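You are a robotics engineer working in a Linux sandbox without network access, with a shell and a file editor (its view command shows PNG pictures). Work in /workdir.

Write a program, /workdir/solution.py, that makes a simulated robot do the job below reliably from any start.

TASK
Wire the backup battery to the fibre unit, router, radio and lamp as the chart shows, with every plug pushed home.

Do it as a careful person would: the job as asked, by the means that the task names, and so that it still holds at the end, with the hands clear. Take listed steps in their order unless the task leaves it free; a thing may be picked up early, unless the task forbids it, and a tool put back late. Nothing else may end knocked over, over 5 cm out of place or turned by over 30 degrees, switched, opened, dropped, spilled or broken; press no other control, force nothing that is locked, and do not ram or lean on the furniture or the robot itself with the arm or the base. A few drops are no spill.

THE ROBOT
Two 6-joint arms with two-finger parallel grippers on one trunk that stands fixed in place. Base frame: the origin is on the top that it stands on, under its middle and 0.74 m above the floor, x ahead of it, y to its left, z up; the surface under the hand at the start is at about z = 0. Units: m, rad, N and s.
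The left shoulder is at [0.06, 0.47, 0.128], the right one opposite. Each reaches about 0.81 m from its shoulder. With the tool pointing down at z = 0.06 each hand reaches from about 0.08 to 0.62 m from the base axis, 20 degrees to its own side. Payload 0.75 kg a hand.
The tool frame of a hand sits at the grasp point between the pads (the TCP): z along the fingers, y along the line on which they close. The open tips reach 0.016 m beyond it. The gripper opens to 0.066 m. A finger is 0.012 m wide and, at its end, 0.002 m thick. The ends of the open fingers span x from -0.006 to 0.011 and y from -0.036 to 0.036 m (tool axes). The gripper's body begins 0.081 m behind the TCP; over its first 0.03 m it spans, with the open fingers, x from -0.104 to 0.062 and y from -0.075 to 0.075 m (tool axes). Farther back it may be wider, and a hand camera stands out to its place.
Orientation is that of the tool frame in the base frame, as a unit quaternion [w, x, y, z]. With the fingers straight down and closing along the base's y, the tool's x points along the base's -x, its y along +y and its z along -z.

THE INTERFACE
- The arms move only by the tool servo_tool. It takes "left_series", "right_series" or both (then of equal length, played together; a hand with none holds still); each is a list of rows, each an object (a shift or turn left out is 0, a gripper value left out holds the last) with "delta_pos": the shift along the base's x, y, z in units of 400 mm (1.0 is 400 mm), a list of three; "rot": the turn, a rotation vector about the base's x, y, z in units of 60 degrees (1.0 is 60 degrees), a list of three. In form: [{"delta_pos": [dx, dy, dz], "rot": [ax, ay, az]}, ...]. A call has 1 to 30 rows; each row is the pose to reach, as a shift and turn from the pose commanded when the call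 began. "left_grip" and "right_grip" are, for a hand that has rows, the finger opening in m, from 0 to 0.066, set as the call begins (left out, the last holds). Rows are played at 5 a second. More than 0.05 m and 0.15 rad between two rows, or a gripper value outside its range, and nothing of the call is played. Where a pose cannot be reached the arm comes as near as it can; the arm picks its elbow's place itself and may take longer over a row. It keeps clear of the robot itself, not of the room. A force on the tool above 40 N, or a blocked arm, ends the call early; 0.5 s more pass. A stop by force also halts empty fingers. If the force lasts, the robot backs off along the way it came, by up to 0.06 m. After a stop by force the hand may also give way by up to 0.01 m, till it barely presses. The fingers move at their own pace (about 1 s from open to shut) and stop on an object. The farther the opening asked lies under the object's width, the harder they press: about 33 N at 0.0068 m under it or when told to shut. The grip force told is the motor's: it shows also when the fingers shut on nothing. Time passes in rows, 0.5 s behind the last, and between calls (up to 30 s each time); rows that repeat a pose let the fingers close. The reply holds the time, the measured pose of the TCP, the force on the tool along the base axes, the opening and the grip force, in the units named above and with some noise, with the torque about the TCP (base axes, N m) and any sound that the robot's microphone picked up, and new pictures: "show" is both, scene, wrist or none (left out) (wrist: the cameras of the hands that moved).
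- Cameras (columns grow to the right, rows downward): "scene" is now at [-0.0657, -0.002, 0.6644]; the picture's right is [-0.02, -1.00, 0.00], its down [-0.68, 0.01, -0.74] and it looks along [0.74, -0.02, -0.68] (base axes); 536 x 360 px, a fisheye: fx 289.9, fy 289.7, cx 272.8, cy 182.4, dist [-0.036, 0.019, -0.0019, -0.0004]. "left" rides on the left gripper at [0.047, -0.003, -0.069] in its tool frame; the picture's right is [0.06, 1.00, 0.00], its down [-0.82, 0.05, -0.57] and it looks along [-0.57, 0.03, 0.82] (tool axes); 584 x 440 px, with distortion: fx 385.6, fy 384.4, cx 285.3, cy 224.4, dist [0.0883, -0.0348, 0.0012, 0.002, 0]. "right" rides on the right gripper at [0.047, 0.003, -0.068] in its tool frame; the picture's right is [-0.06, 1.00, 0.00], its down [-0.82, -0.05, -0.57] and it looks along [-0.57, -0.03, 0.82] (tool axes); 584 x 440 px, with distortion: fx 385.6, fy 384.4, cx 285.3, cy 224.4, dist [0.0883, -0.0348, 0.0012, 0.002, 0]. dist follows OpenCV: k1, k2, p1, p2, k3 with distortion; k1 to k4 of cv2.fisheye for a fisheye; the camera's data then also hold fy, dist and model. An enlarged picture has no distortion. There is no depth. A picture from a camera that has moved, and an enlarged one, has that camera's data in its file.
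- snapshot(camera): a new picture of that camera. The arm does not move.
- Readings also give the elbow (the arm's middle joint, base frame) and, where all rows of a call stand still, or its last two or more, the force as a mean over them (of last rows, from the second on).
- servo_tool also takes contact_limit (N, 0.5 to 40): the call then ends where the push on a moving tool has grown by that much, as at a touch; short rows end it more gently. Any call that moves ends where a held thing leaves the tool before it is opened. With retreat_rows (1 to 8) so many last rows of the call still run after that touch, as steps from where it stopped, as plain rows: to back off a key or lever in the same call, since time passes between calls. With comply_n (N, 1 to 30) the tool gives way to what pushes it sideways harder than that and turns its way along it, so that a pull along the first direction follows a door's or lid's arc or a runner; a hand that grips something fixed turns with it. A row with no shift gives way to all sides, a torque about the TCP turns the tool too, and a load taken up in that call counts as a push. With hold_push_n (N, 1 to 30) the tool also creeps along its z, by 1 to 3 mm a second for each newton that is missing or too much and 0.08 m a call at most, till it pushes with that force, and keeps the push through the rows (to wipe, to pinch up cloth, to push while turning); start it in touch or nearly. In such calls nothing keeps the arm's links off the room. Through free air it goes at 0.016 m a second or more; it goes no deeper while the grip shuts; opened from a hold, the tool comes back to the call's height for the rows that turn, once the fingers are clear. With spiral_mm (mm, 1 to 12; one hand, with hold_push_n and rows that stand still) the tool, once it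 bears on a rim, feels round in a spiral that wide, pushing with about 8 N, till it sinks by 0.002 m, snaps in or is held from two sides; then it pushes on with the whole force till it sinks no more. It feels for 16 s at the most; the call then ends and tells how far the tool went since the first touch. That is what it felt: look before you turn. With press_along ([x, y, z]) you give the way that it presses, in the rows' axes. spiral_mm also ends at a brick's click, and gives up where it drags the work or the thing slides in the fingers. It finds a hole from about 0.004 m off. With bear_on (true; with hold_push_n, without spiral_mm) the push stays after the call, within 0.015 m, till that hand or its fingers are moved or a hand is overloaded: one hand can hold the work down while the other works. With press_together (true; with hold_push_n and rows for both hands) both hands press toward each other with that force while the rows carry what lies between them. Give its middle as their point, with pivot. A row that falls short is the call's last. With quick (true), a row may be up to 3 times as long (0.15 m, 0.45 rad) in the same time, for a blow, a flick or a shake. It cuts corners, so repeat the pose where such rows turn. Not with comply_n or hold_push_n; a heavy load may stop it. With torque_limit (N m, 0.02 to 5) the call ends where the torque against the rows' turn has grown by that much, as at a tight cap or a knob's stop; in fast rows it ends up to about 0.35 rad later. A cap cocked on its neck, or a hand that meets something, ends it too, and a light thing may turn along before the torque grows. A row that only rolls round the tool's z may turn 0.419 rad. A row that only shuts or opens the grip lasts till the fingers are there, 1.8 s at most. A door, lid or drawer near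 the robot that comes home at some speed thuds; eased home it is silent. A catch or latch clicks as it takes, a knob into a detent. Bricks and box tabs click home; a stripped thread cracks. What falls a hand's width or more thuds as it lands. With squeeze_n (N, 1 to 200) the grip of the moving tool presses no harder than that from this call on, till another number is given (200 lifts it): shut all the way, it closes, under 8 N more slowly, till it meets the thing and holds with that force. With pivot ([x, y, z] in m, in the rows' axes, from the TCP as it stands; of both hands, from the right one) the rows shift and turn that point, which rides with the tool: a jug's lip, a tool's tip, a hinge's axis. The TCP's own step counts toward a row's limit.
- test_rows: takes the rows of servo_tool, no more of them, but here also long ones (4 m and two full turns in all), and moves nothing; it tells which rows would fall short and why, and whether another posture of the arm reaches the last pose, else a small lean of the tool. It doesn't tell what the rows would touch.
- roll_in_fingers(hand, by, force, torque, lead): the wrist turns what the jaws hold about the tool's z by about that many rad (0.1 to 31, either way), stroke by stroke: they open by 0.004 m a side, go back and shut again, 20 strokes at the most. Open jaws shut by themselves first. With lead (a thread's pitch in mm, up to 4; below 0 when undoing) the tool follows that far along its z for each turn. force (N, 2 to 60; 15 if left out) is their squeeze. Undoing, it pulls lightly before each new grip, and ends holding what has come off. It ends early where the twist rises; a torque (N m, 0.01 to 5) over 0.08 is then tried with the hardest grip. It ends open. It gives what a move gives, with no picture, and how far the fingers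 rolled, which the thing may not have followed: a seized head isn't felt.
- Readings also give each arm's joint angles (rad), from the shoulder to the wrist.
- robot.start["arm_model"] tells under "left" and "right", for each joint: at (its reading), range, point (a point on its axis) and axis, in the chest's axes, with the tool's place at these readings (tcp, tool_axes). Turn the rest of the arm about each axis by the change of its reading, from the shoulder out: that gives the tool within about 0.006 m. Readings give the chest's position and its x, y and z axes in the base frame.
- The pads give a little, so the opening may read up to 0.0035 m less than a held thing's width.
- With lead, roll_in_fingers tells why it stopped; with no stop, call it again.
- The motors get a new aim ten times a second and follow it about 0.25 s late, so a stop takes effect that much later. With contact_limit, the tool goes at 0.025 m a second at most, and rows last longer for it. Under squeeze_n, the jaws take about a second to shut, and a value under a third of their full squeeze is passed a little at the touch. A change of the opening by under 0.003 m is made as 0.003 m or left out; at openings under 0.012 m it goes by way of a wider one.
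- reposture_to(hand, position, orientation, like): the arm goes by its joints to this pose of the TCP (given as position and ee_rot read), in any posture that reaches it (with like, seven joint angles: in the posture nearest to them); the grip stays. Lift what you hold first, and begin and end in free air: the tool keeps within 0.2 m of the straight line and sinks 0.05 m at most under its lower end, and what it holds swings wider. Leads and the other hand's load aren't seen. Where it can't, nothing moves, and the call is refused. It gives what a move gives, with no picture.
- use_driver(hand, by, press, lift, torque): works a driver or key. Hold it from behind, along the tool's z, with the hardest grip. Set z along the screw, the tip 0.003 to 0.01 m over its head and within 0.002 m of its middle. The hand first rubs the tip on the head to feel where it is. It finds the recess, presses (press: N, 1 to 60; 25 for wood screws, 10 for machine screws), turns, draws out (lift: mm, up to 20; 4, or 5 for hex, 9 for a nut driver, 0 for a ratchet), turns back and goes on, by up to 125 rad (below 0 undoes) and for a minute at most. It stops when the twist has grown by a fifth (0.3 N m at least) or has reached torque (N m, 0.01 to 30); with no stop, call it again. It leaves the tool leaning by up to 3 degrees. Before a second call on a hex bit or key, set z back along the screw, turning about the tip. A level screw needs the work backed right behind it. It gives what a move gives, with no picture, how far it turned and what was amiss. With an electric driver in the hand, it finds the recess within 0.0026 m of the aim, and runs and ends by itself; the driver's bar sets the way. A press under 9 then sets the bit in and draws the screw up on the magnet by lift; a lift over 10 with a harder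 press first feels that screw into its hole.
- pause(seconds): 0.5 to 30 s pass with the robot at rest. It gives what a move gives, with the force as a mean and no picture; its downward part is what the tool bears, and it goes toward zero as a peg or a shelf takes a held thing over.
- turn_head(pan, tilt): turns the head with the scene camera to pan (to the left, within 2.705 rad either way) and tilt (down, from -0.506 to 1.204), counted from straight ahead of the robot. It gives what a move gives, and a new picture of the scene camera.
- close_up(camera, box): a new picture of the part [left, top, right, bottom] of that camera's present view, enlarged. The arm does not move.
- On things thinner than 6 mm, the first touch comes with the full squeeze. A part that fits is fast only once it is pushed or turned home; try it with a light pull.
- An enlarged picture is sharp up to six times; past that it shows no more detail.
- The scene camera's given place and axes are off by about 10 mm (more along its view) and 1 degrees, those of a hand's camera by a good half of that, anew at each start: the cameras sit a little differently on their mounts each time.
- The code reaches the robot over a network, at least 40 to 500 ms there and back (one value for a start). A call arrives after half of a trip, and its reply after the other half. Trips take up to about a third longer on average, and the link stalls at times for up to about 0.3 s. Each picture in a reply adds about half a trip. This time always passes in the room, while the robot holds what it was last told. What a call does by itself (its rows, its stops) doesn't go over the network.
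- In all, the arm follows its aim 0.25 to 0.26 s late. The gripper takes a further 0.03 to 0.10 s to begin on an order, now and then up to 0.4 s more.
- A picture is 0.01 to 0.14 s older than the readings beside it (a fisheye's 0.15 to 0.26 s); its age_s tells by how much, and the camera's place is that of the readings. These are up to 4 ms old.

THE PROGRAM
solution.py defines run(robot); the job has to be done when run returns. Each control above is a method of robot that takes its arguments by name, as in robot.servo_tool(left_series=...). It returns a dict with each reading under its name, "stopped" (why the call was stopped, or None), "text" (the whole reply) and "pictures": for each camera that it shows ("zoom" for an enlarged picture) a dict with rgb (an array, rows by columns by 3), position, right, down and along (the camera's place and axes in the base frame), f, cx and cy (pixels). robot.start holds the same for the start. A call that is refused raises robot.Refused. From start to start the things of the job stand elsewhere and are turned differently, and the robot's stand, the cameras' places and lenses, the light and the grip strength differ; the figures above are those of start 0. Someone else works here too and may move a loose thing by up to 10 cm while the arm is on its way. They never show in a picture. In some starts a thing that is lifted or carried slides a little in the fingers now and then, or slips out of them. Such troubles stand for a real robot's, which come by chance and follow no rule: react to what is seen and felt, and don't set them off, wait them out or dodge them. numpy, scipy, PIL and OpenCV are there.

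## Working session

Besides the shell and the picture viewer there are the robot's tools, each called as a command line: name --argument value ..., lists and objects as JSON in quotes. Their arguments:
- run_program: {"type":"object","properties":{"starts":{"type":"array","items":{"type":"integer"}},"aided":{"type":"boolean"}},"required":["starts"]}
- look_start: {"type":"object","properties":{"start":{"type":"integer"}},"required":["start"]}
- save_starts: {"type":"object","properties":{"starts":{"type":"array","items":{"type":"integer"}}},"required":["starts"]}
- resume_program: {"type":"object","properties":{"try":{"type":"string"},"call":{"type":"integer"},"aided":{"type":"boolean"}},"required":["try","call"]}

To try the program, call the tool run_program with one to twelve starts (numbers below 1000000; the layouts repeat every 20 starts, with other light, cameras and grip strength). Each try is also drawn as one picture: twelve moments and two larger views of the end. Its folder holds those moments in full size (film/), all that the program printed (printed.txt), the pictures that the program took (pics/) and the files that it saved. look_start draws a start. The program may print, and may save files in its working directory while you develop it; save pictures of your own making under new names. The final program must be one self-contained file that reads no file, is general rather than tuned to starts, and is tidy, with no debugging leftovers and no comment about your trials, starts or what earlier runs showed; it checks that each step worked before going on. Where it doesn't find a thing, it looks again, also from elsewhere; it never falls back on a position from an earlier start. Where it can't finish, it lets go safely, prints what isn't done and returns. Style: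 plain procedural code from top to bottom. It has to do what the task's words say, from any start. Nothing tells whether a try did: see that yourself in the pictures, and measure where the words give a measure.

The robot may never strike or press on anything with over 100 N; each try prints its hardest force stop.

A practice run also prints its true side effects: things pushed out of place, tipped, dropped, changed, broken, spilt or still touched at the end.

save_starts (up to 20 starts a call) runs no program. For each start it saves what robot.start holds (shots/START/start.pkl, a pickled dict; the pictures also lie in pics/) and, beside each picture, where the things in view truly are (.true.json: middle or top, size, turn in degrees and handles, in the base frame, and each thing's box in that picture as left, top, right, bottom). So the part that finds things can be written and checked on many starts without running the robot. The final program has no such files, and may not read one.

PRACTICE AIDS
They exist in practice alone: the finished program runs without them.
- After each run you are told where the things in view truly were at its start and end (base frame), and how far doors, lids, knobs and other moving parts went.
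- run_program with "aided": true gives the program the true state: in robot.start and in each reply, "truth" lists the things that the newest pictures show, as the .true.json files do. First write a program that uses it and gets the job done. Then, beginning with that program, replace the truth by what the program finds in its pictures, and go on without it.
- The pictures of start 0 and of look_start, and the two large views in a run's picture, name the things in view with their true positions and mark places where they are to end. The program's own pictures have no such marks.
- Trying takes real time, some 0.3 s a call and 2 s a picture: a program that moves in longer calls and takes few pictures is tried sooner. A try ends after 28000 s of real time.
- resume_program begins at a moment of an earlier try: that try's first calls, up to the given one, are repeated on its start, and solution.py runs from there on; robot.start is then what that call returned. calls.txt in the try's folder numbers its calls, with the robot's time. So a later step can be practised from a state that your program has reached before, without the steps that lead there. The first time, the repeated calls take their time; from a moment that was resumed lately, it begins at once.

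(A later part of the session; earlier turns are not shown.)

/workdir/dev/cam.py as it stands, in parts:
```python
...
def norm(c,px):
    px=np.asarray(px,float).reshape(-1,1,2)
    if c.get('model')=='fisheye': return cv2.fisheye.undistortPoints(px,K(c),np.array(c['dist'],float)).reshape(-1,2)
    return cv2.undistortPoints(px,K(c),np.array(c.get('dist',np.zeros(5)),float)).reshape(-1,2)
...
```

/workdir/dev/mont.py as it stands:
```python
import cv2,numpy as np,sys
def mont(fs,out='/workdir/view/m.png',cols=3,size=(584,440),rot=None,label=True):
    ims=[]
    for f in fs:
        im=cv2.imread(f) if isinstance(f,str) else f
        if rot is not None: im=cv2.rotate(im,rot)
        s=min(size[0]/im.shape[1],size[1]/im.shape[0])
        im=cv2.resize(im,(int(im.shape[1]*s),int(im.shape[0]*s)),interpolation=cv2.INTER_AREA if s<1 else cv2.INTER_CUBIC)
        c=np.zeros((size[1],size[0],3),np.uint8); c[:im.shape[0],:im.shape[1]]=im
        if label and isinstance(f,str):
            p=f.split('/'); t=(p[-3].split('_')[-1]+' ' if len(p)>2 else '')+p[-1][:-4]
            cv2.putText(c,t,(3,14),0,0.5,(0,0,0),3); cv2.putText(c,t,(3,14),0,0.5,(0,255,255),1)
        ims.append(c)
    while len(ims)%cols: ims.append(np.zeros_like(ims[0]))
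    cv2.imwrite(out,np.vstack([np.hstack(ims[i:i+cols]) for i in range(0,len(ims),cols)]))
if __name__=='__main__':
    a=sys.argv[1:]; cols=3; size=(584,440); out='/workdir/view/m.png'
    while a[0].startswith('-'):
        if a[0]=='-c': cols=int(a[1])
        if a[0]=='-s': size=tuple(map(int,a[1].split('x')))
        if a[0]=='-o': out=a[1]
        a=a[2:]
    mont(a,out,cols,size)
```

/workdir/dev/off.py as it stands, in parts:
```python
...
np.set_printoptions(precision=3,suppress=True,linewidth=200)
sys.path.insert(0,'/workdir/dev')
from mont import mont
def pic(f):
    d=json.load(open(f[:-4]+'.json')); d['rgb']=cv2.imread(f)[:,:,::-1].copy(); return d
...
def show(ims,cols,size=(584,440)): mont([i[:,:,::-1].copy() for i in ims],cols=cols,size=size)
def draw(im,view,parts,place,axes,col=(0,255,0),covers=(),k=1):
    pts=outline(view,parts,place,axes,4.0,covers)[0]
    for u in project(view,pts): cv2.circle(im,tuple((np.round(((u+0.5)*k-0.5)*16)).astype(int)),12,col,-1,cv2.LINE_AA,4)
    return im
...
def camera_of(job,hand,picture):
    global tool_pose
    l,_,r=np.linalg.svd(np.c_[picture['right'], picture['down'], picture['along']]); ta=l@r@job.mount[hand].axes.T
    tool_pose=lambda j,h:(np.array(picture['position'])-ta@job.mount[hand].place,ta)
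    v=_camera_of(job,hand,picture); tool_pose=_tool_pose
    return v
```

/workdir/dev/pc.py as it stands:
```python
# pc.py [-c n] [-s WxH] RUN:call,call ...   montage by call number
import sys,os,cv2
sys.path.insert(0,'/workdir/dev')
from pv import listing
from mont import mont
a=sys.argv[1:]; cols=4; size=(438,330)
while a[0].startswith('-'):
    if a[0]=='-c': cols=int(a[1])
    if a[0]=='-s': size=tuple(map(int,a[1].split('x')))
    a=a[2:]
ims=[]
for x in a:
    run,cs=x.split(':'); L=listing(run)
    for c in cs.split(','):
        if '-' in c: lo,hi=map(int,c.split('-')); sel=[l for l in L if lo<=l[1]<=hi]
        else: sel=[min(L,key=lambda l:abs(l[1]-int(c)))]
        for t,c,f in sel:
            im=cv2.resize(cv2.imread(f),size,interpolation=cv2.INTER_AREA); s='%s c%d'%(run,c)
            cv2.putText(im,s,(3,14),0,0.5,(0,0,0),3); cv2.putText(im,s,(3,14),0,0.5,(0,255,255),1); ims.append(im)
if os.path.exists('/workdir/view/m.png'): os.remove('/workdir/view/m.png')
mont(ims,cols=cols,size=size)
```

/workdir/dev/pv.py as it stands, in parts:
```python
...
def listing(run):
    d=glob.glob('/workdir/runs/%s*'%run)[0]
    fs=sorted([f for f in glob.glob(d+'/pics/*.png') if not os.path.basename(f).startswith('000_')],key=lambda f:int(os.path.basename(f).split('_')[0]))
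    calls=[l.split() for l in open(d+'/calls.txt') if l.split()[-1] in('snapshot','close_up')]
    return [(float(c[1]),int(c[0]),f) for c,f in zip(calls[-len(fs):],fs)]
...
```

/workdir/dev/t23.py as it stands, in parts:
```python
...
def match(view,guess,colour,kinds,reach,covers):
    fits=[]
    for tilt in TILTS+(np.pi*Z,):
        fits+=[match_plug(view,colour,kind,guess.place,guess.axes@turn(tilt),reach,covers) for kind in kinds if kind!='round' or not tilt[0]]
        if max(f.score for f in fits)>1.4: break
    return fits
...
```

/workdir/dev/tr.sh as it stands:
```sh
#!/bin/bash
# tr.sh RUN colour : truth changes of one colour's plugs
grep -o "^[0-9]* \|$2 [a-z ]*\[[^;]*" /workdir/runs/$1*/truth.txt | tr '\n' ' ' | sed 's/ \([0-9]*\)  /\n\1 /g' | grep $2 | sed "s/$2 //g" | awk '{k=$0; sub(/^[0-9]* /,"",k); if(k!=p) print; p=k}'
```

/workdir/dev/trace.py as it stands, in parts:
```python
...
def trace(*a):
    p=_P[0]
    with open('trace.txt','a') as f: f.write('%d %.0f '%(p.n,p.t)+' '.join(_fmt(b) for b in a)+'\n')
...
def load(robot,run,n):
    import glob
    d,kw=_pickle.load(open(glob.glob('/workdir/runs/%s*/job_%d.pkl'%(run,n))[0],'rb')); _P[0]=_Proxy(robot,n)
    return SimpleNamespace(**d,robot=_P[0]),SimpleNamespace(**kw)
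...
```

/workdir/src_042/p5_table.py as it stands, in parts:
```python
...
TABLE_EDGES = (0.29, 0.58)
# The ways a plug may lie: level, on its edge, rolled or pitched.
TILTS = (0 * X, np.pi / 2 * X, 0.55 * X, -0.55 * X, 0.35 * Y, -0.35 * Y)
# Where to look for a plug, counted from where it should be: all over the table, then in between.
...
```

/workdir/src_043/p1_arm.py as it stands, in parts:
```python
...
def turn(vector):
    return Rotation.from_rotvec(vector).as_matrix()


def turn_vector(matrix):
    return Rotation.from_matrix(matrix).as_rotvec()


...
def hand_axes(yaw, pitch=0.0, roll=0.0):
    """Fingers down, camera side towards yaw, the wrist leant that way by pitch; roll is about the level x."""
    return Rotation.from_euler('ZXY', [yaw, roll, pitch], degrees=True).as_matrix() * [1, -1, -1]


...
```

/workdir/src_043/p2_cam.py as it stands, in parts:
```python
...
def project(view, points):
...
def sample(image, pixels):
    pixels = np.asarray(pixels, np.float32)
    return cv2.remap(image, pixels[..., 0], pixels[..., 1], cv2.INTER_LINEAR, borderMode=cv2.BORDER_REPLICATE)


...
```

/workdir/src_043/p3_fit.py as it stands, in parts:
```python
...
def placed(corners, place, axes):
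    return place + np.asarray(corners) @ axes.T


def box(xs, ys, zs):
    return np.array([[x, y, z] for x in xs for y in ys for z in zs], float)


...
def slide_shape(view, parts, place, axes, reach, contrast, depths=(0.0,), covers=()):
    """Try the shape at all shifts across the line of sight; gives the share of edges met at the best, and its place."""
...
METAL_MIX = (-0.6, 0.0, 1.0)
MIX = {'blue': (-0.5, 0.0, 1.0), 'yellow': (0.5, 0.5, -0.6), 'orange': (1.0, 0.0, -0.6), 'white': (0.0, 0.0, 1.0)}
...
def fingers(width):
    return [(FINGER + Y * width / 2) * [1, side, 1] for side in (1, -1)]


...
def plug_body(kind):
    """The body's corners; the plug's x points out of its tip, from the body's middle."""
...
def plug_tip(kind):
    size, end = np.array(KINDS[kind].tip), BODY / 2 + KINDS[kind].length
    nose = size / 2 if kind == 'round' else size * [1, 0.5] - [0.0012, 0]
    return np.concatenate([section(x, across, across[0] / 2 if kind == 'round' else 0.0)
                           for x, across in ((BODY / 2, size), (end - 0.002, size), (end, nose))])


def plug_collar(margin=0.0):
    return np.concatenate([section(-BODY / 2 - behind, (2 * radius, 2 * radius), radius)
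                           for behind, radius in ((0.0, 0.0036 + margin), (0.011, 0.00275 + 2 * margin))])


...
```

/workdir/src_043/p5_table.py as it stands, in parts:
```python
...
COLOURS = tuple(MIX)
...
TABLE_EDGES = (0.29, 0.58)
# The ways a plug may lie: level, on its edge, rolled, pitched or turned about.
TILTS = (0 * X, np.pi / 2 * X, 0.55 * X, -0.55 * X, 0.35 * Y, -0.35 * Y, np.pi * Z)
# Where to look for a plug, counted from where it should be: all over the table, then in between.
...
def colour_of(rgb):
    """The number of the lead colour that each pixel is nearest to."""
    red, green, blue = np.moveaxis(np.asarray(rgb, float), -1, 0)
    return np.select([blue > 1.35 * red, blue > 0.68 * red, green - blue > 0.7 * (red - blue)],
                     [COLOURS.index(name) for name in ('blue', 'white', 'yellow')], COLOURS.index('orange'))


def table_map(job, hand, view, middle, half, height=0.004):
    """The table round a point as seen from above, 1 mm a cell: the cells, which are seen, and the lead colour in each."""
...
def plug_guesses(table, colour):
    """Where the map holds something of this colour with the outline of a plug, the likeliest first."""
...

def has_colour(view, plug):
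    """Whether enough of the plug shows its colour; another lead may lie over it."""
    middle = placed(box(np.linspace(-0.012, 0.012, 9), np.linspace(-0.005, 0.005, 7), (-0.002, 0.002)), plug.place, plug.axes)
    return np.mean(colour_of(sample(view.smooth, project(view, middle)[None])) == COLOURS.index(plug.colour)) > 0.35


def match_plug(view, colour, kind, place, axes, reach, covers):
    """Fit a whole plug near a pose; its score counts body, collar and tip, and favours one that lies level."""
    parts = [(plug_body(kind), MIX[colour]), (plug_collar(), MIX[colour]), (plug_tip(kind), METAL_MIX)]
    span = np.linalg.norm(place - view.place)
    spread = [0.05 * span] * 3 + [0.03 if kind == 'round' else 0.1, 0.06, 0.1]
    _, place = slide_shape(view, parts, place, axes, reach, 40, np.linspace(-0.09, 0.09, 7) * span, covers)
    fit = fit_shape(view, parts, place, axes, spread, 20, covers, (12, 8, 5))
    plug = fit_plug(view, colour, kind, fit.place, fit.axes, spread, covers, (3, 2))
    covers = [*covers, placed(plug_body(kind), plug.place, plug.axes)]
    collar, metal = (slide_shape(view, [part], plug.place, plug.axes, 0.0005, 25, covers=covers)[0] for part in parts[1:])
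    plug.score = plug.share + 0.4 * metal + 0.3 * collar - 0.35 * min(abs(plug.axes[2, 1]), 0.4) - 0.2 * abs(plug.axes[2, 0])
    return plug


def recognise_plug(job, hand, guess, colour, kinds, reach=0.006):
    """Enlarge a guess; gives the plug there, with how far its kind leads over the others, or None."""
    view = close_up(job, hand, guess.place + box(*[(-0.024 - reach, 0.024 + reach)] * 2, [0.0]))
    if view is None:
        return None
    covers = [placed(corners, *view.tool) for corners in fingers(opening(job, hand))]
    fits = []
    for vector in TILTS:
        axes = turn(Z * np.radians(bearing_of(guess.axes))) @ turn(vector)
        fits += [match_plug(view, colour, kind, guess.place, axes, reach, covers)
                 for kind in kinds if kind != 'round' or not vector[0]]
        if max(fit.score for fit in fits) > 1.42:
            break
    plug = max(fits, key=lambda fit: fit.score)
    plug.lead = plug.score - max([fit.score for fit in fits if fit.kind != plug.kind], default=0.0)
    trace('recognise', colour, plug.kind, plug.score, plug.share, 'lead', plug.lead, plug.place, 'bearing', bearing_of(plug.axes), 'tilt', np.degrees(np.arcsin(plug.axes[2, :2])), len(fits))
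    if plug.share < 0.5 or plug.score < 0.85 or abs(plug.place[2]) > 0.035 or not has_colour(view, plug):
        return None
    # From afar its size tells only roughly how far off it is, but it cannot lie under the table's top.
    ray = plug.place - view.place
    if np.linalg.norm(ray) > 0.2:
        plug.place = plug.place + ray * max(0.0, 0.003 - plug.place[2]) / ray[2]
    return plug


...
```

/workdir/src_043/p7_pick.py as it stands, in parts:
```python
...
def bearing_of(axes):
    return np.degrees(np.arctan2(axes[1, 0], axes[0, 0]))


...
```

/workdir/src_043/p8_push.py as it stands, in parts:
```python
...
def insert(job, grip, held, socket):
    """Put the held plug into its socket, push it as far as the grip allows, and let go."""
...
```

```bash
cd /workdir && python3 dev/pc.py -c 5 -s 320x240 043_start42:599,601,602,675,677,678,1176,1177 043_start43:649,651,652,708,710,965 043_start49:495,578,579,630,631,765; awk '$1>=484 && $1<=650' runs/043_start43/trace.txt | grep -a "drive\|held\|SETB" | cut -c1-120 | head -50
```

```text
484 798 held 0.9118 [1.048 -0.1144 16.32] [-17.38 -0.1133 25.3] [1.69 25.97 -0.3929] 0.016
485 798 drive 2 [0.000 0.000] False slid -0.084
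487 800 held 0.9072 [1.055 -0.1165 16.32] [-17.38 -0.1083 25.29] [1.618 25.97 -0.3967] 0.016
488 800 drive 5 [3.594 -0.7775] False slid -0.074
492 807 held 0.85 [1.095 -0.086 16.25] [-17.32 -0.049 25.26] [1.513 26.06 -0.4554] 0.016
498 812 held 0.8347 [1.089 -0.082 16.27] [-17.33 -0.038 25.27] [1.409 26.04 -0.4544] 0.016
508 826 held 0.8704 [1.063 -0.090 16.28] [-17.34 -0.073 25.31] [1.522 26.13 -0.4038] 0.016
509 826 drive 2 [0.000 0.000] False slid -0.028
511 829 held 0.8972 [1.063 -0.1124 16.29] [-17.36 -0.1057 25.3] [1.421 26.04 -0.3482] 0.016
512 829 drive 5 [3.27 -2.289] False slid -0.034
516 836 held 0.8819 [1.092 -0.080 16.26] [-17.32 -0.049 25.27] [1.296 26.09 -0.3906] 0.016
522 841 held 0.8776 [1.107 -0.078 16.24] [-17.3 -0.045 25.26] [1.269 26.09 -0.3906] 0.016
532 854 held 0.9029 [1.047 -0.089 16.34] [-17.37 -0.081 25.34] [1.291 26.04 -0.3212] 0.016
533 854 drive 2 [0.000 0.000] False slid -0.095
535 857 held 0.9034 [1.073 -0.1007 16.28] [-17.34 -0.091 25.29] [1.194 26.05 -0.3034] 0.016
536 857 drive 5 [2.326 -1.064] False slid -0.049
538 860 held 0.9024 [1.076 -0.1012 16.3] [-17.34 -0.096 25.32] [1.219 26.08 -0.2967] 0.016
539 860 drive 8 [3.758 -1.973] False slid -0.054
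541 862 held 0.9094 [1.053 -0.095 16.35] [-17.37 -0.088 25.35] [1.164 26.04 -0.2888] 0.016
542 862 drive 11 [5 -3.024] False slid -0.096
544 865 held 0.9143 [1.09 -0.092 16.29] [-17.32 -0.088 25.31] [1.15 26.09 -0.2773] 0.016
545 865 drive 14 [5 -4.106] False slid -0.036
547 870 SETBACK the white plug does not find the hole of the radio
```

View /workdir/view/m.png

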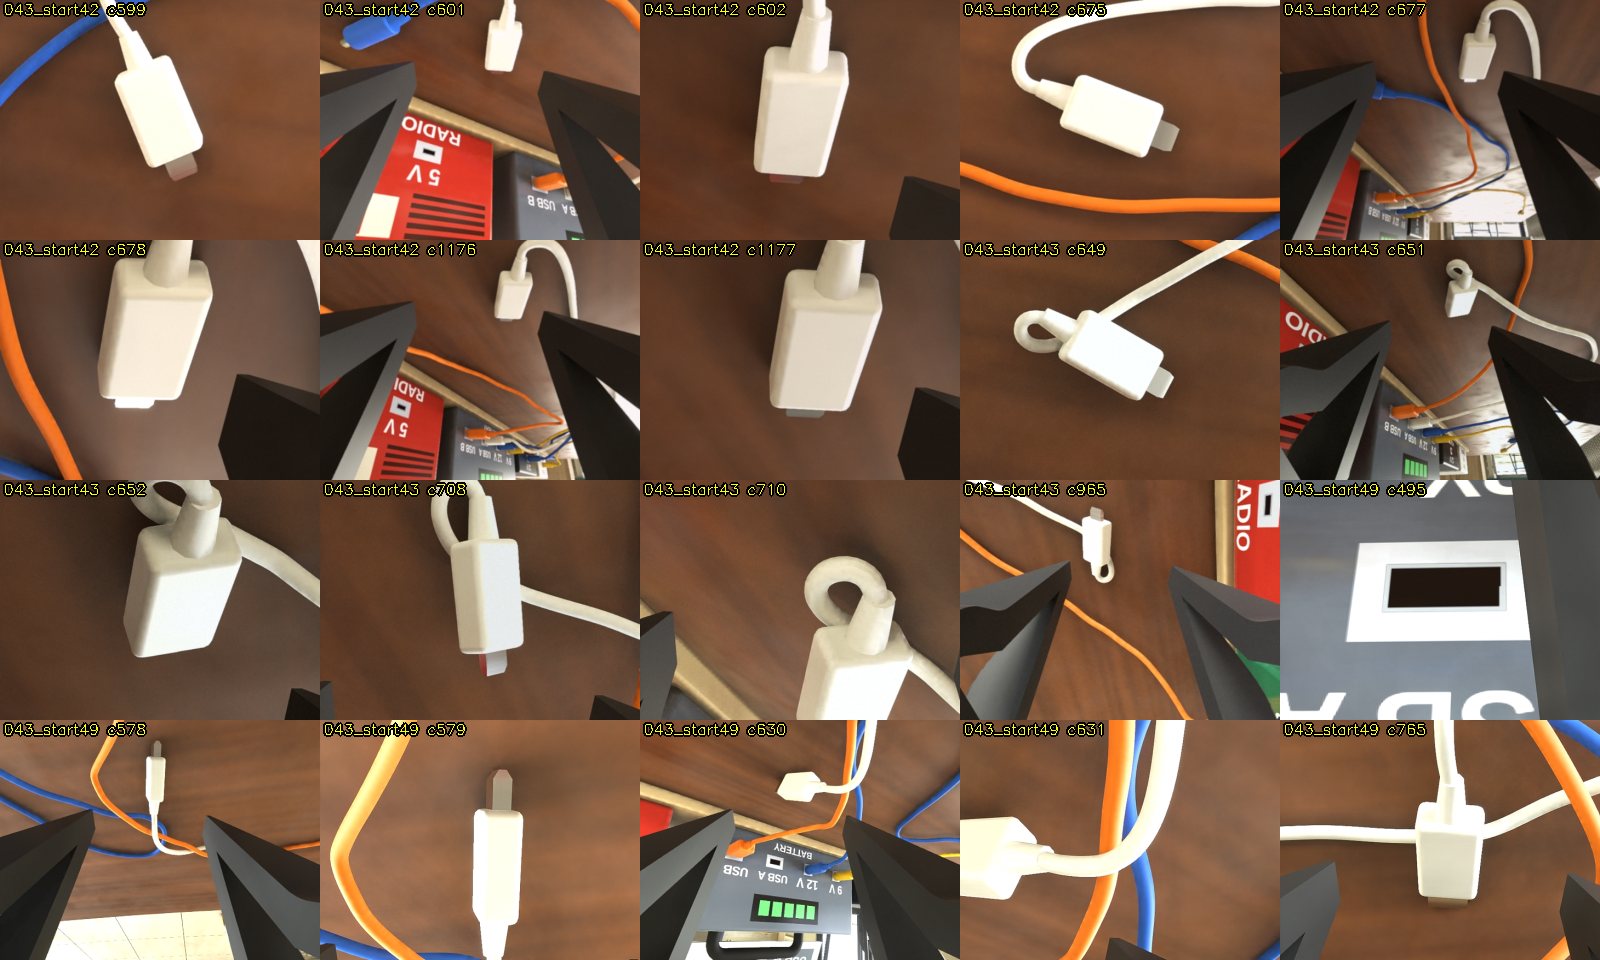

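```bash
cd /workdir && awk '$1>=440 && $1<=547' runs/043_start43/trace.txt | grep -a "sight\|drive\|pick\|down" | sed -E 's/ F .*//' | cut -c1-150 | awk '/sight/{ split($0,a,"miss \\["); split(a[2],b," "); if (b[1]<-8) next} {print}'; dev/tr.sh 043_start43 white | awk '$1>=440 && $1<=547' | awk '{print $1,$(NF-5),$(NF-4),$(NF-3),$(NF-2),$(NF-1),$NF}' | tr '\n' ';' | cut -c1-1500
```

```text
440 742  sight 0.8033 miss [-2.786 -2.073 1.251] gap 7 [0.5389 0.7116 0.079] at [316.3 227.6 52.93] [-1.722 2.095 4.632]
440 742 drive 5 [2.592 -1.865] False slid -0.024
456 763  sight 0.7811 miss [-7.657 -0.053 0.9776] gap 12.33 [0.025 0.2722 0.19] at [316.8 227 53.39] [-1.561 2.157 4.529]
458 765  sight 0.8535 miss [-5.651 -1.533 0.9515] gap 10.35 [-0.001 0.4978 0.5749] at [316.8 226.9 53.08] [-1.554 2.159 4.53]
461 768  sight 0.8153 miss [-2.477 -2.387 0.9504] gap 7.241 [0.3085 0.4221 0.1113] at [316.7 227.4 52.78] [-1.549 2.16 4.533]
461 768 drive 2 [0.000 0.000] False slid -0.040
464 771  sight 0.8221 miss [-2.322 -2.348 0.9989] gap 6.995 [0.3405 0.5225 0.1292] at [316.7 227.8 52.88] [-1.544 2.161 4.536]
464 771 drive 5 [2.925 -1.366] False slid -0.033
480 792  sight 0.6518 miss [-7.617 0.2115 1.348] gap 11.67 [0.1777 0.057 0.1963] at [317.5 227.2 53.69] [-1.531 2.106 4.547]
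482 794  sight 0.6873 miss [-6.149 -0.8281 1.256] gap 10.38 [0.1534 0.1844 0.4127] at [317.5 227.3 53.59] [-1.525 2.107 4.549]
485 798  sight 0.8122 miss [-1.686 -2.773 0.5549] gap 7.178 [0.1373 0.2096 0.4981] at [317.5 227.6 53.29] [-1.519 2.108 4.552]
485 798 drive 2 [0.000 0.000] False slid -0.084
488 800  sight 0.7952 miss [-1.503 -2.403 0.7442] gap 6.676 [0.2349 0.2479 0.5167] at [317.4 228 53.37] [-1.512 2.109 4.556]
488 800 drive 5 [3.594 -0.7775] False slid -0.074
504 821  sight 0.6795 miss [-7.29 0.9628 0.6203] gap 12.72 [0.1449 -0.1945 0.090] at [318.1 227.3 54.24] [-1.522 2.062 4.487]
506 823  sight 0.7195 miss [-4.726 -0.6448 1.731] gap 8.164 [0.2228 0.2699 0.5607] at [318.1 227.4 53.96] [-1.514 2.062 4.49]
509 826  sight 0.7469 miss [-3.113 -2.412 1.583] gap 6.743 [0.1347 0.7297 0.7037] at [318.1 226.9 53.49] [-1.51 2.063 4.492]
509 826 drive 2 [0.000 0.000] False slid -0.028
512 829  sight 0.8099 miss [-0.668 -1.004 1.557] gap 4.468 [0.1727 0.5537 0.2608] at [318.1 227.4 53.74] [-1.504 2.063 4.496]
512 829 drive 5 [3.27 -2.289] False slid -0.034
528 849  sight 0.6609 miss [-7.109 0.8507 0.4872] gap 12.72 [0.001 0.024 0.1367] at [319.1 227.5 54.36] [-1.588 2.022 4.381]
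530 852  sight 0.6947 miss [-4.158 -0.1302 -0.022] gap 10.63 [0.058 0.2328 0.1882] at [319.1 227.6 54.29] [-1.579 2.023 4.385]
533 854  sight 0.6838 miss [-2.345 -1.724 0.6474] gap 7.594 [0.1037 0.5383 0.4808] at [319.1 227.3 53.99] [-1.571 2.024 4.39]
533 854 drive 2 [0.000 0.000] False slid -0.095
536 857  sight 0.7937 miss [0.3163 -1.102 0.6185] gap 5.066 [0.031 0.3123 0.206] at [319.1 227.6 53.94] [-1.562 2.024 4.394]
536 857 drive 5 [2.326 -1.064] False slid -0.049
539 860  sight 0.8339 miss [0.4479 -1.139 0.6253] gap 4.869 [-0.014 0.5633 0.2681] at [319.1 227.9 54.1] [-1.553 2.024 4.399]
539 860 drive 8 [3.758 -1.973] False slid -0.054
542 862  sight 0.8254 miss [0.5315 -1.112 0.5941] gap 4.807 [0.1229 0.6917 0.3253] at [319 228.1 54.13] [-1.544 2.025 4.404]
542 862 drive 11 [5 -3.024] False slid -0.096
545 865  sight 0.98 miss [0.6974 -0.1582 0.5013] gap 4.783 [0.1226 0.7476 0.3854] at [319 228.8 54.51] [-1.534 2.026 4.407]
545 865 drive 14 [5 -4.106] False slid -0.036
441 [0.337, 0.232, 0.046] y-91 t93 h12;442 [0.345, 0.228, 0.039] y-92 t92 h11;443 [0.365, 0.226, 0.041] y-91 t92 h11;446 [0.36, 0.225, 0.041] y-91 t92 h11;448 [0.358, 0.228, 0.045] y-91 t93 h13;451 [0.352, 0.229, 0.044] y-90 t93 h12;453 [0.347, 0.229, 0.044] y-90 t93 h13;455 [0.343, 0.23, 0.045] y-90 t93 h12;457 [0.34, 0.231, 0.044] y-90 t93 h12;459 [0.337, 0.232, 0.044] y-90 t93 h12;462 [0.337, 0.232, 0.045] y-90 t93 h12;465 [0.337, 0.232, 0.046] y-91 t93 h12;466 [0.348, 0.229, 0.04] y-91 t92 h11;467 [0.368, 0.229, 0.04] y-91 t92 h12;468 [0.368, 0.229, 0.04] y-91 t92 h11;470 [0.366, 0.229, 0.042] y-91 t92 h12;472 [0.358, 0.229, 0.045] y-91 t93 h12;475 [0.353, 0.228, 0.045] y-91 t93 h12;477 [0.347, 0.229, 0.046] y-91 t93 h12;479 [0.344, 0.23, 0.045] y-90 t93 h12;481 [0.342, 0.231, 0.045] y-90 t93 h12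;483 [0.337, 0.233, 0.044] y-90 t93 h12;486 [0.337, 0.233, 0.045] y-90 t93 h12;487 [0.337, 0.232, 0.045] y-90 t93 h12;490 [0.348, 0.23, 0.041] y-91 t92 h11;491 [0.369, 0.231, 0.04] y-91 t92 h11;494 [0.366, 0.23, 0.042] y-91 t92 h12;496 [0.36, 0.229, 0.045] y-91 t93 h12;499 [0.354, 0.229, 0.046] y-90 t93 h12;501 [0.347, 0.229, 0.046] y-91 t93 h12;503 [0.344, 0.229, 0.045] y-91 t93 h11;505 [0.341, 0.231, 0.046] y-90 t93 h12;507 [0.339, 0.232, 0.046] y-90 t93 h12;510 [0.337, 0.231, 0.046] y-90 t93 h12;513 [0.338, 0.232, 0.047] y-90 t93 h12;514 [0.351, 0.23, 0.041] y-91 t92 h12;515 [0.37, 0.231, 0.042] y-90 t93 h13;516 [0.37, 0.231, 0.042] y-90 t93 h12;518 [0.366, 0.23, 0.044] y-91 t9
```

```bash
cd /workdir && python3 dev/pc.py -c 4 -s 400x300 043_start43:478,481,484,485,488,533,544,545
```

```text
(no output)
```

View /workdir/view/m.png

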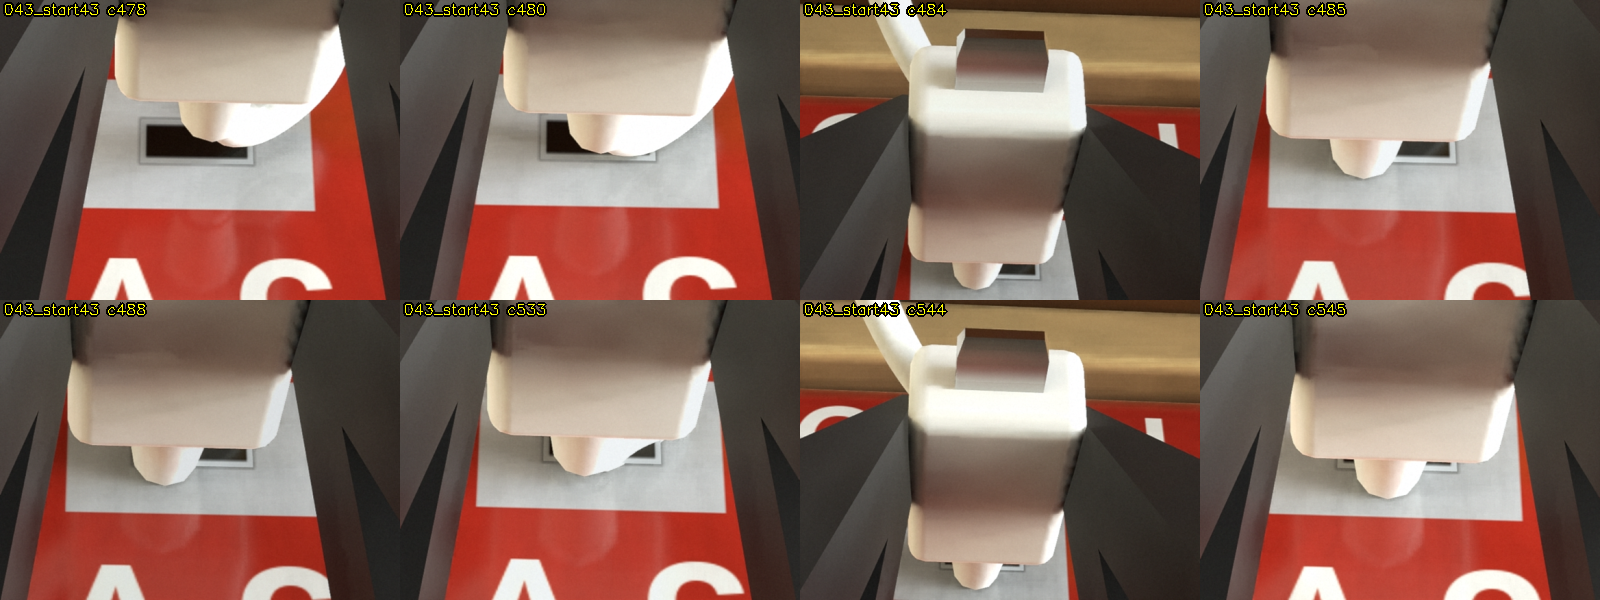

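```bash
cd /workdir && cat > dev/sub.py <<'E'
def sub(f,a,b):
    s=open('/workdir/src/'+f).read(); assert s.count(a)==1,(f,a,s.count(a)); open('/workdir/src/'+f,'w').write(s.replace(a,b))
E
python3 - <<'E'
import sys; sys.path.insert(0,'/workdir/dev')
from sub import sub
sub('p5_table.py',"""# The ways a plug may lie: level, on its edge, rolled, pitched or turned about.
TILTS = (0 * X, np.pi / 2 * X, 0.55 * X, -0.55 * X, 0.35 * Y, -0.35 * Y, np.pi * Z)""",
"""# The ways a plug may lie: level, on its edge, rolled or pitched.
TILTS = (0 * X, np.pi / 2 * X, 0.55 * X, -0.55 * X, 0.35 * Y, -0.35 * Y)""")
sub('p5_table.py','''def has_colour(view, plug):
    """Whether enough of the plug shows its colour; another lead may lie over it."""
    middle = placed(box(np.linspace(-0.012, 0.012, 9), np.linspace(-0.005, 0.005, 7), (-0.002, 0.002)), plug.place, plug.axes)
    return np.mean(colour_of(sample(view.smooth, project(view, middle)[None])) == COLOURS.index(plug.colour)) > 0.35
''','''def own_colour(view, plug, points):
    """How many of these points, given in the plug's frame, show its colour."""
    pixels = project(view, placed(points, plug.place, plug.axes))
    return np.mean(colour_of(sample(view.smooth, pixels[None])) == COLOURS.index(plug.colour))


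def has_colour(view, plug):
    """Whether enough of the body shows the plug's colour; another lead may lie over it."""
    return own_colour(view, plug, box(np.linspace(-0.012, 0.012, 9), np.linspace(-0.005, 0.005, 7), (-0.002, 0.002))) > 0.35


def is_backwards(view, plug):
    """Whether the lead's colour goes on where the metal tip should be, rather than behind the body."""
    ahead = box(np.linspace(0.017, 0.028, 12), [0.0], [0.0])
    return own_colour(view, plug, ahead) > own_colour(view, plug, -ahead) + 0.2
''')
sub('p5_table.py',"""    span = np.linalg.norm(place - view.place)
    spread = [0.05 * span] * 3 + [0.03 if kind == 'round' else 0.1, 0.06, 0.1]
    _, place = slide_shape(view, parts, place, axes, reach, 40, np.linspace(-0.09, 0.09, 7) * span, covers)
""","""    span = np.linalg.norm(place - view.place)
    spread = [0.05 * span] * 3 + [0.03 if kind == 'round' else 0.1, 0.06, 0.1]
    _, place = slide_shape(view, parts, place, axes, reach, 40, np.arange(-0.03, 0.03, 0.033 * span), covers)
""")
sub('p5_table.py',"""    fits = []
    for vector in TILTS:
        axes = turn(Z * np.radians(bearing_of(guess.axes))) @ turn(vector)
        fits += [match_plug(view, colour, kind, guess.place, axes, reach, covers)
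                 for kind in kinds if kind != 'round' or not vector[0]]
        if max(fit.score for fit in fits) > 1.42:
            break
    plug = max(fits, key=lambda fit: fit.score)
""","""    for bearing in bearing_of(guess.axes) + np.array([0, 180]):
        fits = []
        for vector in TILTS:
            fits += [match_plug(view, colour, kind, guess.place, turn(Z * np.radians(bearing)) @ turn(vector), reach, covers)
                     for kind in kinds if kind != 'round' or not vector[0]]
            plug = max(fits, key=lambda fit: fit.score)
            if plug.score > 1.42:
                break
        if not is_backwards(view, plug):
            break
""")
E
cat > dev/t37.py <<'E'
exec(open('/workdir/dev/off.py').read())
import re,time
def setup(run):
    L={c:f for t,c,f in listing(run)}
    fs=sorted(glob.glob('/workdir/runs/'+run+'/job_*.pkl'),key=lambda f:int(re.findall(r'job_(\d+)',f)[0]))
    d,kw=pickle.load(open(fs[0],'rb')); job=SimpleNamespace(**d)
    return job,L
if __name__=='__main__':
  for s,c,col,kind,hand in [(42,601,'white','small','left'),(42,677,'white','small','left'),(42,1176,'white','small','left'),(43,651,'white','small','left'),(49,578,'white','flat','left'),(43,408,'white','small','left'),(42,124,'blue','round','right'),(40,159,'blue','round','right'),(40,765,'blue','round','right')]:
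    job,L=setup('043_start%d'%s); job.reading[hand+'_opening']=0.05
    v=camera_of(job,hand,pic(L[c])); z=camera_of(job,hand,pic(L[c+1]))
    mid=z.place+z.axes[:,2]*(0.005-z.place[2])/z.axes[2,2]
    t=table_map(job,hand,v,mid,(0.06,0.06)); g=plug_guesses(t,col)
    close_up=lambda *a:z
    print(s,c,[(x.place.round(3),round(bearing_of(x.axes)),round(x.score,2)) for x in g[:2]])
    t0=time.time(); recognise_plug(job,hand,g[0],col,[kind]); print('   %.1fs'%(time.time()-t0))
E
python3 dev/t37.py 2>&1 | cut -c1-200
```

```text
42 601 []
Traceback (most recent call last):
  File "/workdir/dev/t37.py", line 16, in <module>
    t0=time.time(); recognise_plug(job,hand,g[0],col,[kind]); print('   %.1fs'%(time.time()-t0))
                                            ~^^^
IndexError: list index out of range
```

```bash
cd /workdir && python3 - <<'E'
s=open('dev/t37.py').read()
s=s.replace("t=table_map(job,hand,v,mid,(0.06,0.06))","t=table_map(job,hand,v,mid,(0.1,0.1))").replace("    t0=time","    if not g: continue\n    t0=time")
open('dev/t37.py','w').write(s)
E
python3 dev/t37.py 2>&1 | cut -c1-200
```

```text
42 601 [(array([0.383, 0.111, 0.006]), -120, np.float32(1.28))]
recognise white small 0.4970617317656979 0.47333690074935525 lead 0.4970617317656979 [ 0.377  0.105 -0.008] bearing -130.2295709097026 tilt [-5.96  14.286] 6
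   0.8s
42 677 [(array([0.489, 0.083, 0.006]), 120, np.float32(1.49)), (array([0.454, 0.189, 0.006]), 90, np.float32(1.39))]
recognise white small 0.0 0.0 lead 0.0 [0.489 0.083 0.006] bearing -59.999999999999986 tilt [0. 0.] 6
   0.1s
42 1176 [(array([0.441, 0.163, 0.006]), 60, np.float32(1.54))]
recognise white small 0.980439896070346 0.7757871822430873 lead 0.980439896070346 [0.441 0.174 0.018] bearing -117.00490358352631 tilt [-1.506  0.987] 6
   1.8s
43 651 [(array([0.45 , 0.065, 0.006]), 90, np.float32(1.21)), (array([0.422, 0.197, 0.006]), -170, np.float32(1.16))]
recognise white small 0.0 0.0 lead 0.0 [0.45  0.065 0.006] bearing 89.99999999999999 tilt [0. 0.] 6
   0.0s
49 578 [(array([0.422, 0.103, 0.006]), 170, np.float32(1.55)), (array([0.451, 0.095, 0.006]), -20, np.float32(1.17))]
recognise white flat 0.8221209810799455 0.6965339567777775 lead 0.8221209810799455 [ 0.451  0.098 -0.036] bearing 170.114778161982 tilt [-13.434  -0.877] 6
   1.0s
43 408 [(array([0.448, 0.45 , 0.006]), 120, np.float32(1.52))]
recognise white small 0.8333714641354716 0.8804361873849876 lead 0.8333714641354716 [0.436 0.462 0.014] bearing 122.62745038127882 tilt [-6.614  3.936] 6
   0.6s
42 124 [(array([ 0.432, -0.236,  0.006]), -90, np.float32(1.39))]
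recognise blue round 0.9659230932146435 0.8439457061003698 lead 0.9659230932146435 [ 0.432 -0.235  0.007] bearing -92.7318605334886 tilt [2.362 3.251] 3
   0.5s
40 159 [(array([ 0.486, -0.233,  0.006]), -60, np.float32(1.6))]
recognise blue round 1.2031894381907584 0.946786519569499 lead 1.2031894381907584 [ 0.486 -0.232  0.008] bearing -58.24111237153262 tilt [-5.945  0.121] 3
   0.4s
40 765 [(array([ 0.43 , -0.024,  0.006]), 170, np.float32(1.58))]
recognise blue round 1.17848668885022 0.9473633605771196 lead 1.17848668885022 [ 0.429 -0.023  0.005] bearing 165.7827875587881 tilt [-7.437 -0.734] 3
   0.5s
```

```bash
cd /workdir && cat > dev/t38.py <<'E'
exec(open('/workdir/dev/t37.py').read().replace("__main__","x"))
ims=[]
for s,c,col,kind,hand,gp,b in [(42,602,'white','small','left',(0.383,0.111,0.006),-148),(42,678,'white','small','left',(0.454,0.189,0.006),-98),(42,1177,'white','small','left',(0.441,0.163,0.006),-119),(49,579,'white','flat','left',(0.422,0.103,0.006),170)]:
    job,L=setup('043_start%d'%s); job.reading[hand+'_opening']=0.05
    z=camera_of(job,hand,pic(L[c])); close_up=lambda *a:z
    print('tool',z.tool[0],np.degrees(turn_vector(z.tool[1]@hand_axes(b+180).T)), 'along',z.axes[:,2])
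    covers=[placed(k,*z.tool) for k in fingers(0.05)]
    for vec in (TILTS[0],TILTS[1] if s==49 else TILTS[2]):
        ax=turn(Z*np.radians(b))@turn(vec)
        im=z.rgb.copy(); parts=[(plug_body(kind), MIX[col]), (plug_collar(), MIX[col]), (plug_tip(kind), METAL_MIX)]
        draw(im,z,parts,np.array(gp),ax,(255,0,0))
        span=np.linalg.norm(gp-z.place)
        sc,pl=slide_shape(z,parts,np.array(gp),ax,0.006,40,np.arange(-0.03,0.03,0.033*span),covers); draw(im,z,parts,pl,ax,(0,0,255))
        f=match_plug(z,col,kind,np.array(gp),ax,0.006,covers); draw(im,z,parts,f.place,f.axes); print(s,c,sc,pl,f.share,f.score,f.place,bearing_of(f.axes),np.degrees(np.arcsin(f.axes[2,:2])))
        ims.append(im)
show(ims,4,(400,300))
E
python3 dev/t38.py 2>&1 | cut -c1-200
```

```text
tool [0.417 0.152 0.073] [-15.069  24.108   0.234] along [-0.738 -0.507 -0.445]
42 602 0.5471852540969849 [0.399 0.124 0.017] 0.9827666335817881 1.245819383692424 [0.403 0.127 0.018] -147.3512230227458 [4.116 1.525]
42 602 0.5670805247324818 [0.397 0.122 0.014] 0.652529298392719 0.6646901182917965 [0.4   0.124 0.016] -147.09054598175555 [ 3.469 21.44 ]
tool [0.433 0.242 0.071] [-27.586   3.803  -0.26 ] along [-0.091 -0.886 -0.454]
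42 678 0.5905930050936613 [ 0.456  0.177 -0.006] 0.7172705954731505 0.6998064841169286 [ 0.456  0.179 -0.005] -97.0900858126368 [  4.879 -18.762]
42 678 0.5165775666670366 [ 0.456  0.182 -0.004] 0.6367357557948007 0.5716046704851256 [ 0.456  0.182 -0.003] -97.79135065251943 [ 6.932 26.542]
tool [0.439 0.211 0.07 ] [-26.019  14.192   0.104] along [-0.404 -0.81  -0.426]
42 1177 0.7103929309455717 [0.442 0.174 0.017] 0.9809893355307213 0.9617312668872131 [0.442 0.174 0.017] -118.38021187852516 [ 5.393 -0.075]
42 1177 0.5258595960967395 [0.441 0.174 0.019] 0.6277657592808439 0.7119323985208574 [0.441 0.172 0.017] -118.11709305106652 [ 4.419 30.295]
tool [0.412 0.102 0.087] [-14.807   2.287 177.948] along [ 0.697 -0.102 -0.71 ]
49 579 0.4016361984610558 [ 0.438  0.099 -0.014] 0.7033340409575998 0.7224223466900522 [ 0.45   0.098 -0.037] 169.9513003600898 [-20.524   3.031]
49 579 0.6347675251138621 [0.412 0.104 0.03 ] 0.787726207759403 0.6933899886977863 [0.411 0.104 0.035] 169.8580471536158 [-22.613  67.283]
```

View /workdir/view/m.png

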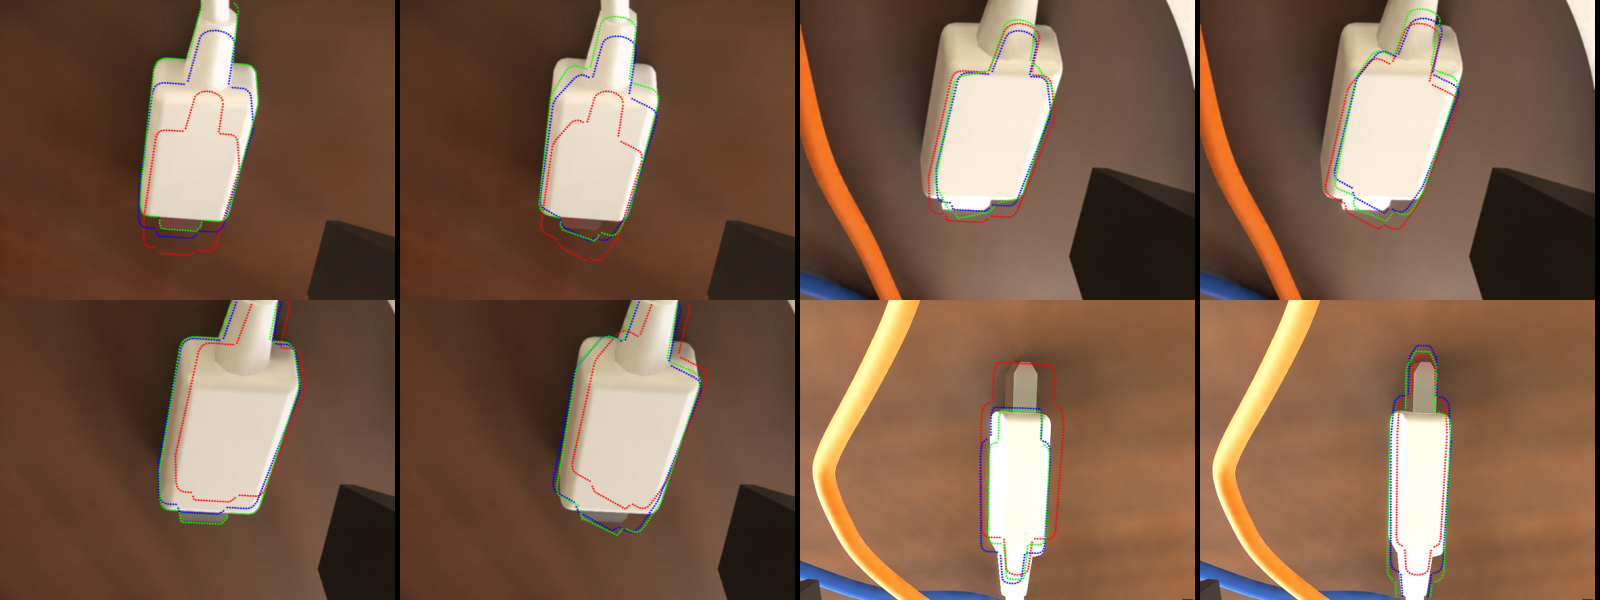

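```bash
cd /workdir && python3 - <<'E'
import re,glob,numpy as np
for d in sorted(glob.glob('runs/043_start*')+glob.glob('runs/042_start*')):
    S={'left':[],'right':[]};P={'left':[],'right':[]}
    for l in open(d+'/trace.txt'):
        m=re.match(r'\d+ \d+ socket (.*?) [\d.]+ \[(.*?)\]',l)
        if m:
            p=np.array(m[2].split(),float); S['left' if p[1]>0.03 else 'right'].append(p[2]-0.042)
        m=re.match(r"\d+ \d+ pick \w+ \w+ \{'hand': '(\w+)', 'facing': (\d+).*\} \[(.*?)\]",l)
        if m:
            p=np.array(m[3].split(),float); P[m[1]].append((p[2]-0.006,int(m[2])))
    o=d[5:]
    for h in S:
        a=np.array(P[h]); f=lambda k:'%3.0f±%.0f'%(1000*np.median(a[a[:,1]==k,0]),1000*np.std(a[a[:,1]==k,0])) if (a[:,1]==k).any() else '-'
        o+=' | %s sock %3.0f f0 %s f180 %s'%(h[0],1000*np.median(S[h]),f(0),f(180))
    print(o)
E
```

```text
042_start20 | l sock  -3 f0   0±0 f180  -3±0 | r sock  -3 f0   1±3 f180  -3±0
042_start21 | l sock   2 f0   1±1 f180   2±3 | r sock   0 f0   2±0 f180   0±0
042_start22 | l sock   9 f0   7±5 f180   8±4 | r sock   2 f0   2±3 f180  -2±2
042_start23 | l sock   9 f0   0±6 f180  10±5 | r sock   6 f0   2±0 f180   5±0
042_start24 | l sock  -7 f0  -2±2 f180  -3±0 | r sock  -1 f0   1±0 f180   0±0
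042_start25 | l sock   3 f0   2±1 f180   2±3 | r sock  -0 f0   2±5 f180   2±2
042_start26 | l sock   0 f0   0±1 f180  -1±1 | r sock  -2 f0   2±0 f180  -2±1
042_start27 | l sock   5 f0   2±2 f180   5±3 | r sock   6 f0   2±0 f180   6±1
042_start28 | l sock   0 f0   1±0 f180   0±1 | r sock  -1 f0   1±1 f180  -1±1
042_start29 | l sock   2 f0   2±2 f180   3±2 | r sock  -1 f0   3±2 f180   0±1
043_start40 | l sock  -3 f0   1±2 f180  -2±3 | r sock  -2 f0   1±1 f180  -3±3
043_start41 | l sock   2 f0   3±4 f180   4±3 | r sock   1 f0   1±4 f180  -1±3
043_start42 | l sock   9 f0   3±4 f180   0±7 | r sock   1 f0   1±3 f180   0±3
043_start43 | l sock   9 f0   6±7 f180   9±2 | r sock   7 f0   2±0 f180   5±1
043_start44 | l sock  -7 f0   0±2 f180  -7±1 | r sock   0 f0   1±3 f180   2±1
043_start45 | l sock   1 f0   0±1 f180   1±0 | r sock  -1 f0   1±1 f180  -0±2
043_start46 | l sock   0 f0   1±0 f180  -1±1 | r sock  -2 f0   2±0 f180  -2±1
043_start47 | l sock   5 f0   1±6 f180   5±4 | r sock   6 f0   2±1 f180   5±0
043_start48 | l sock   0 f0   2±1 f180   1±1 | r sock  -2 f0   1±1 f180  -2±1
043_start49 | l sock   2 f0   3±4 f180   3±3 | r sock  -1 f0   2±1 f180   2±2
```

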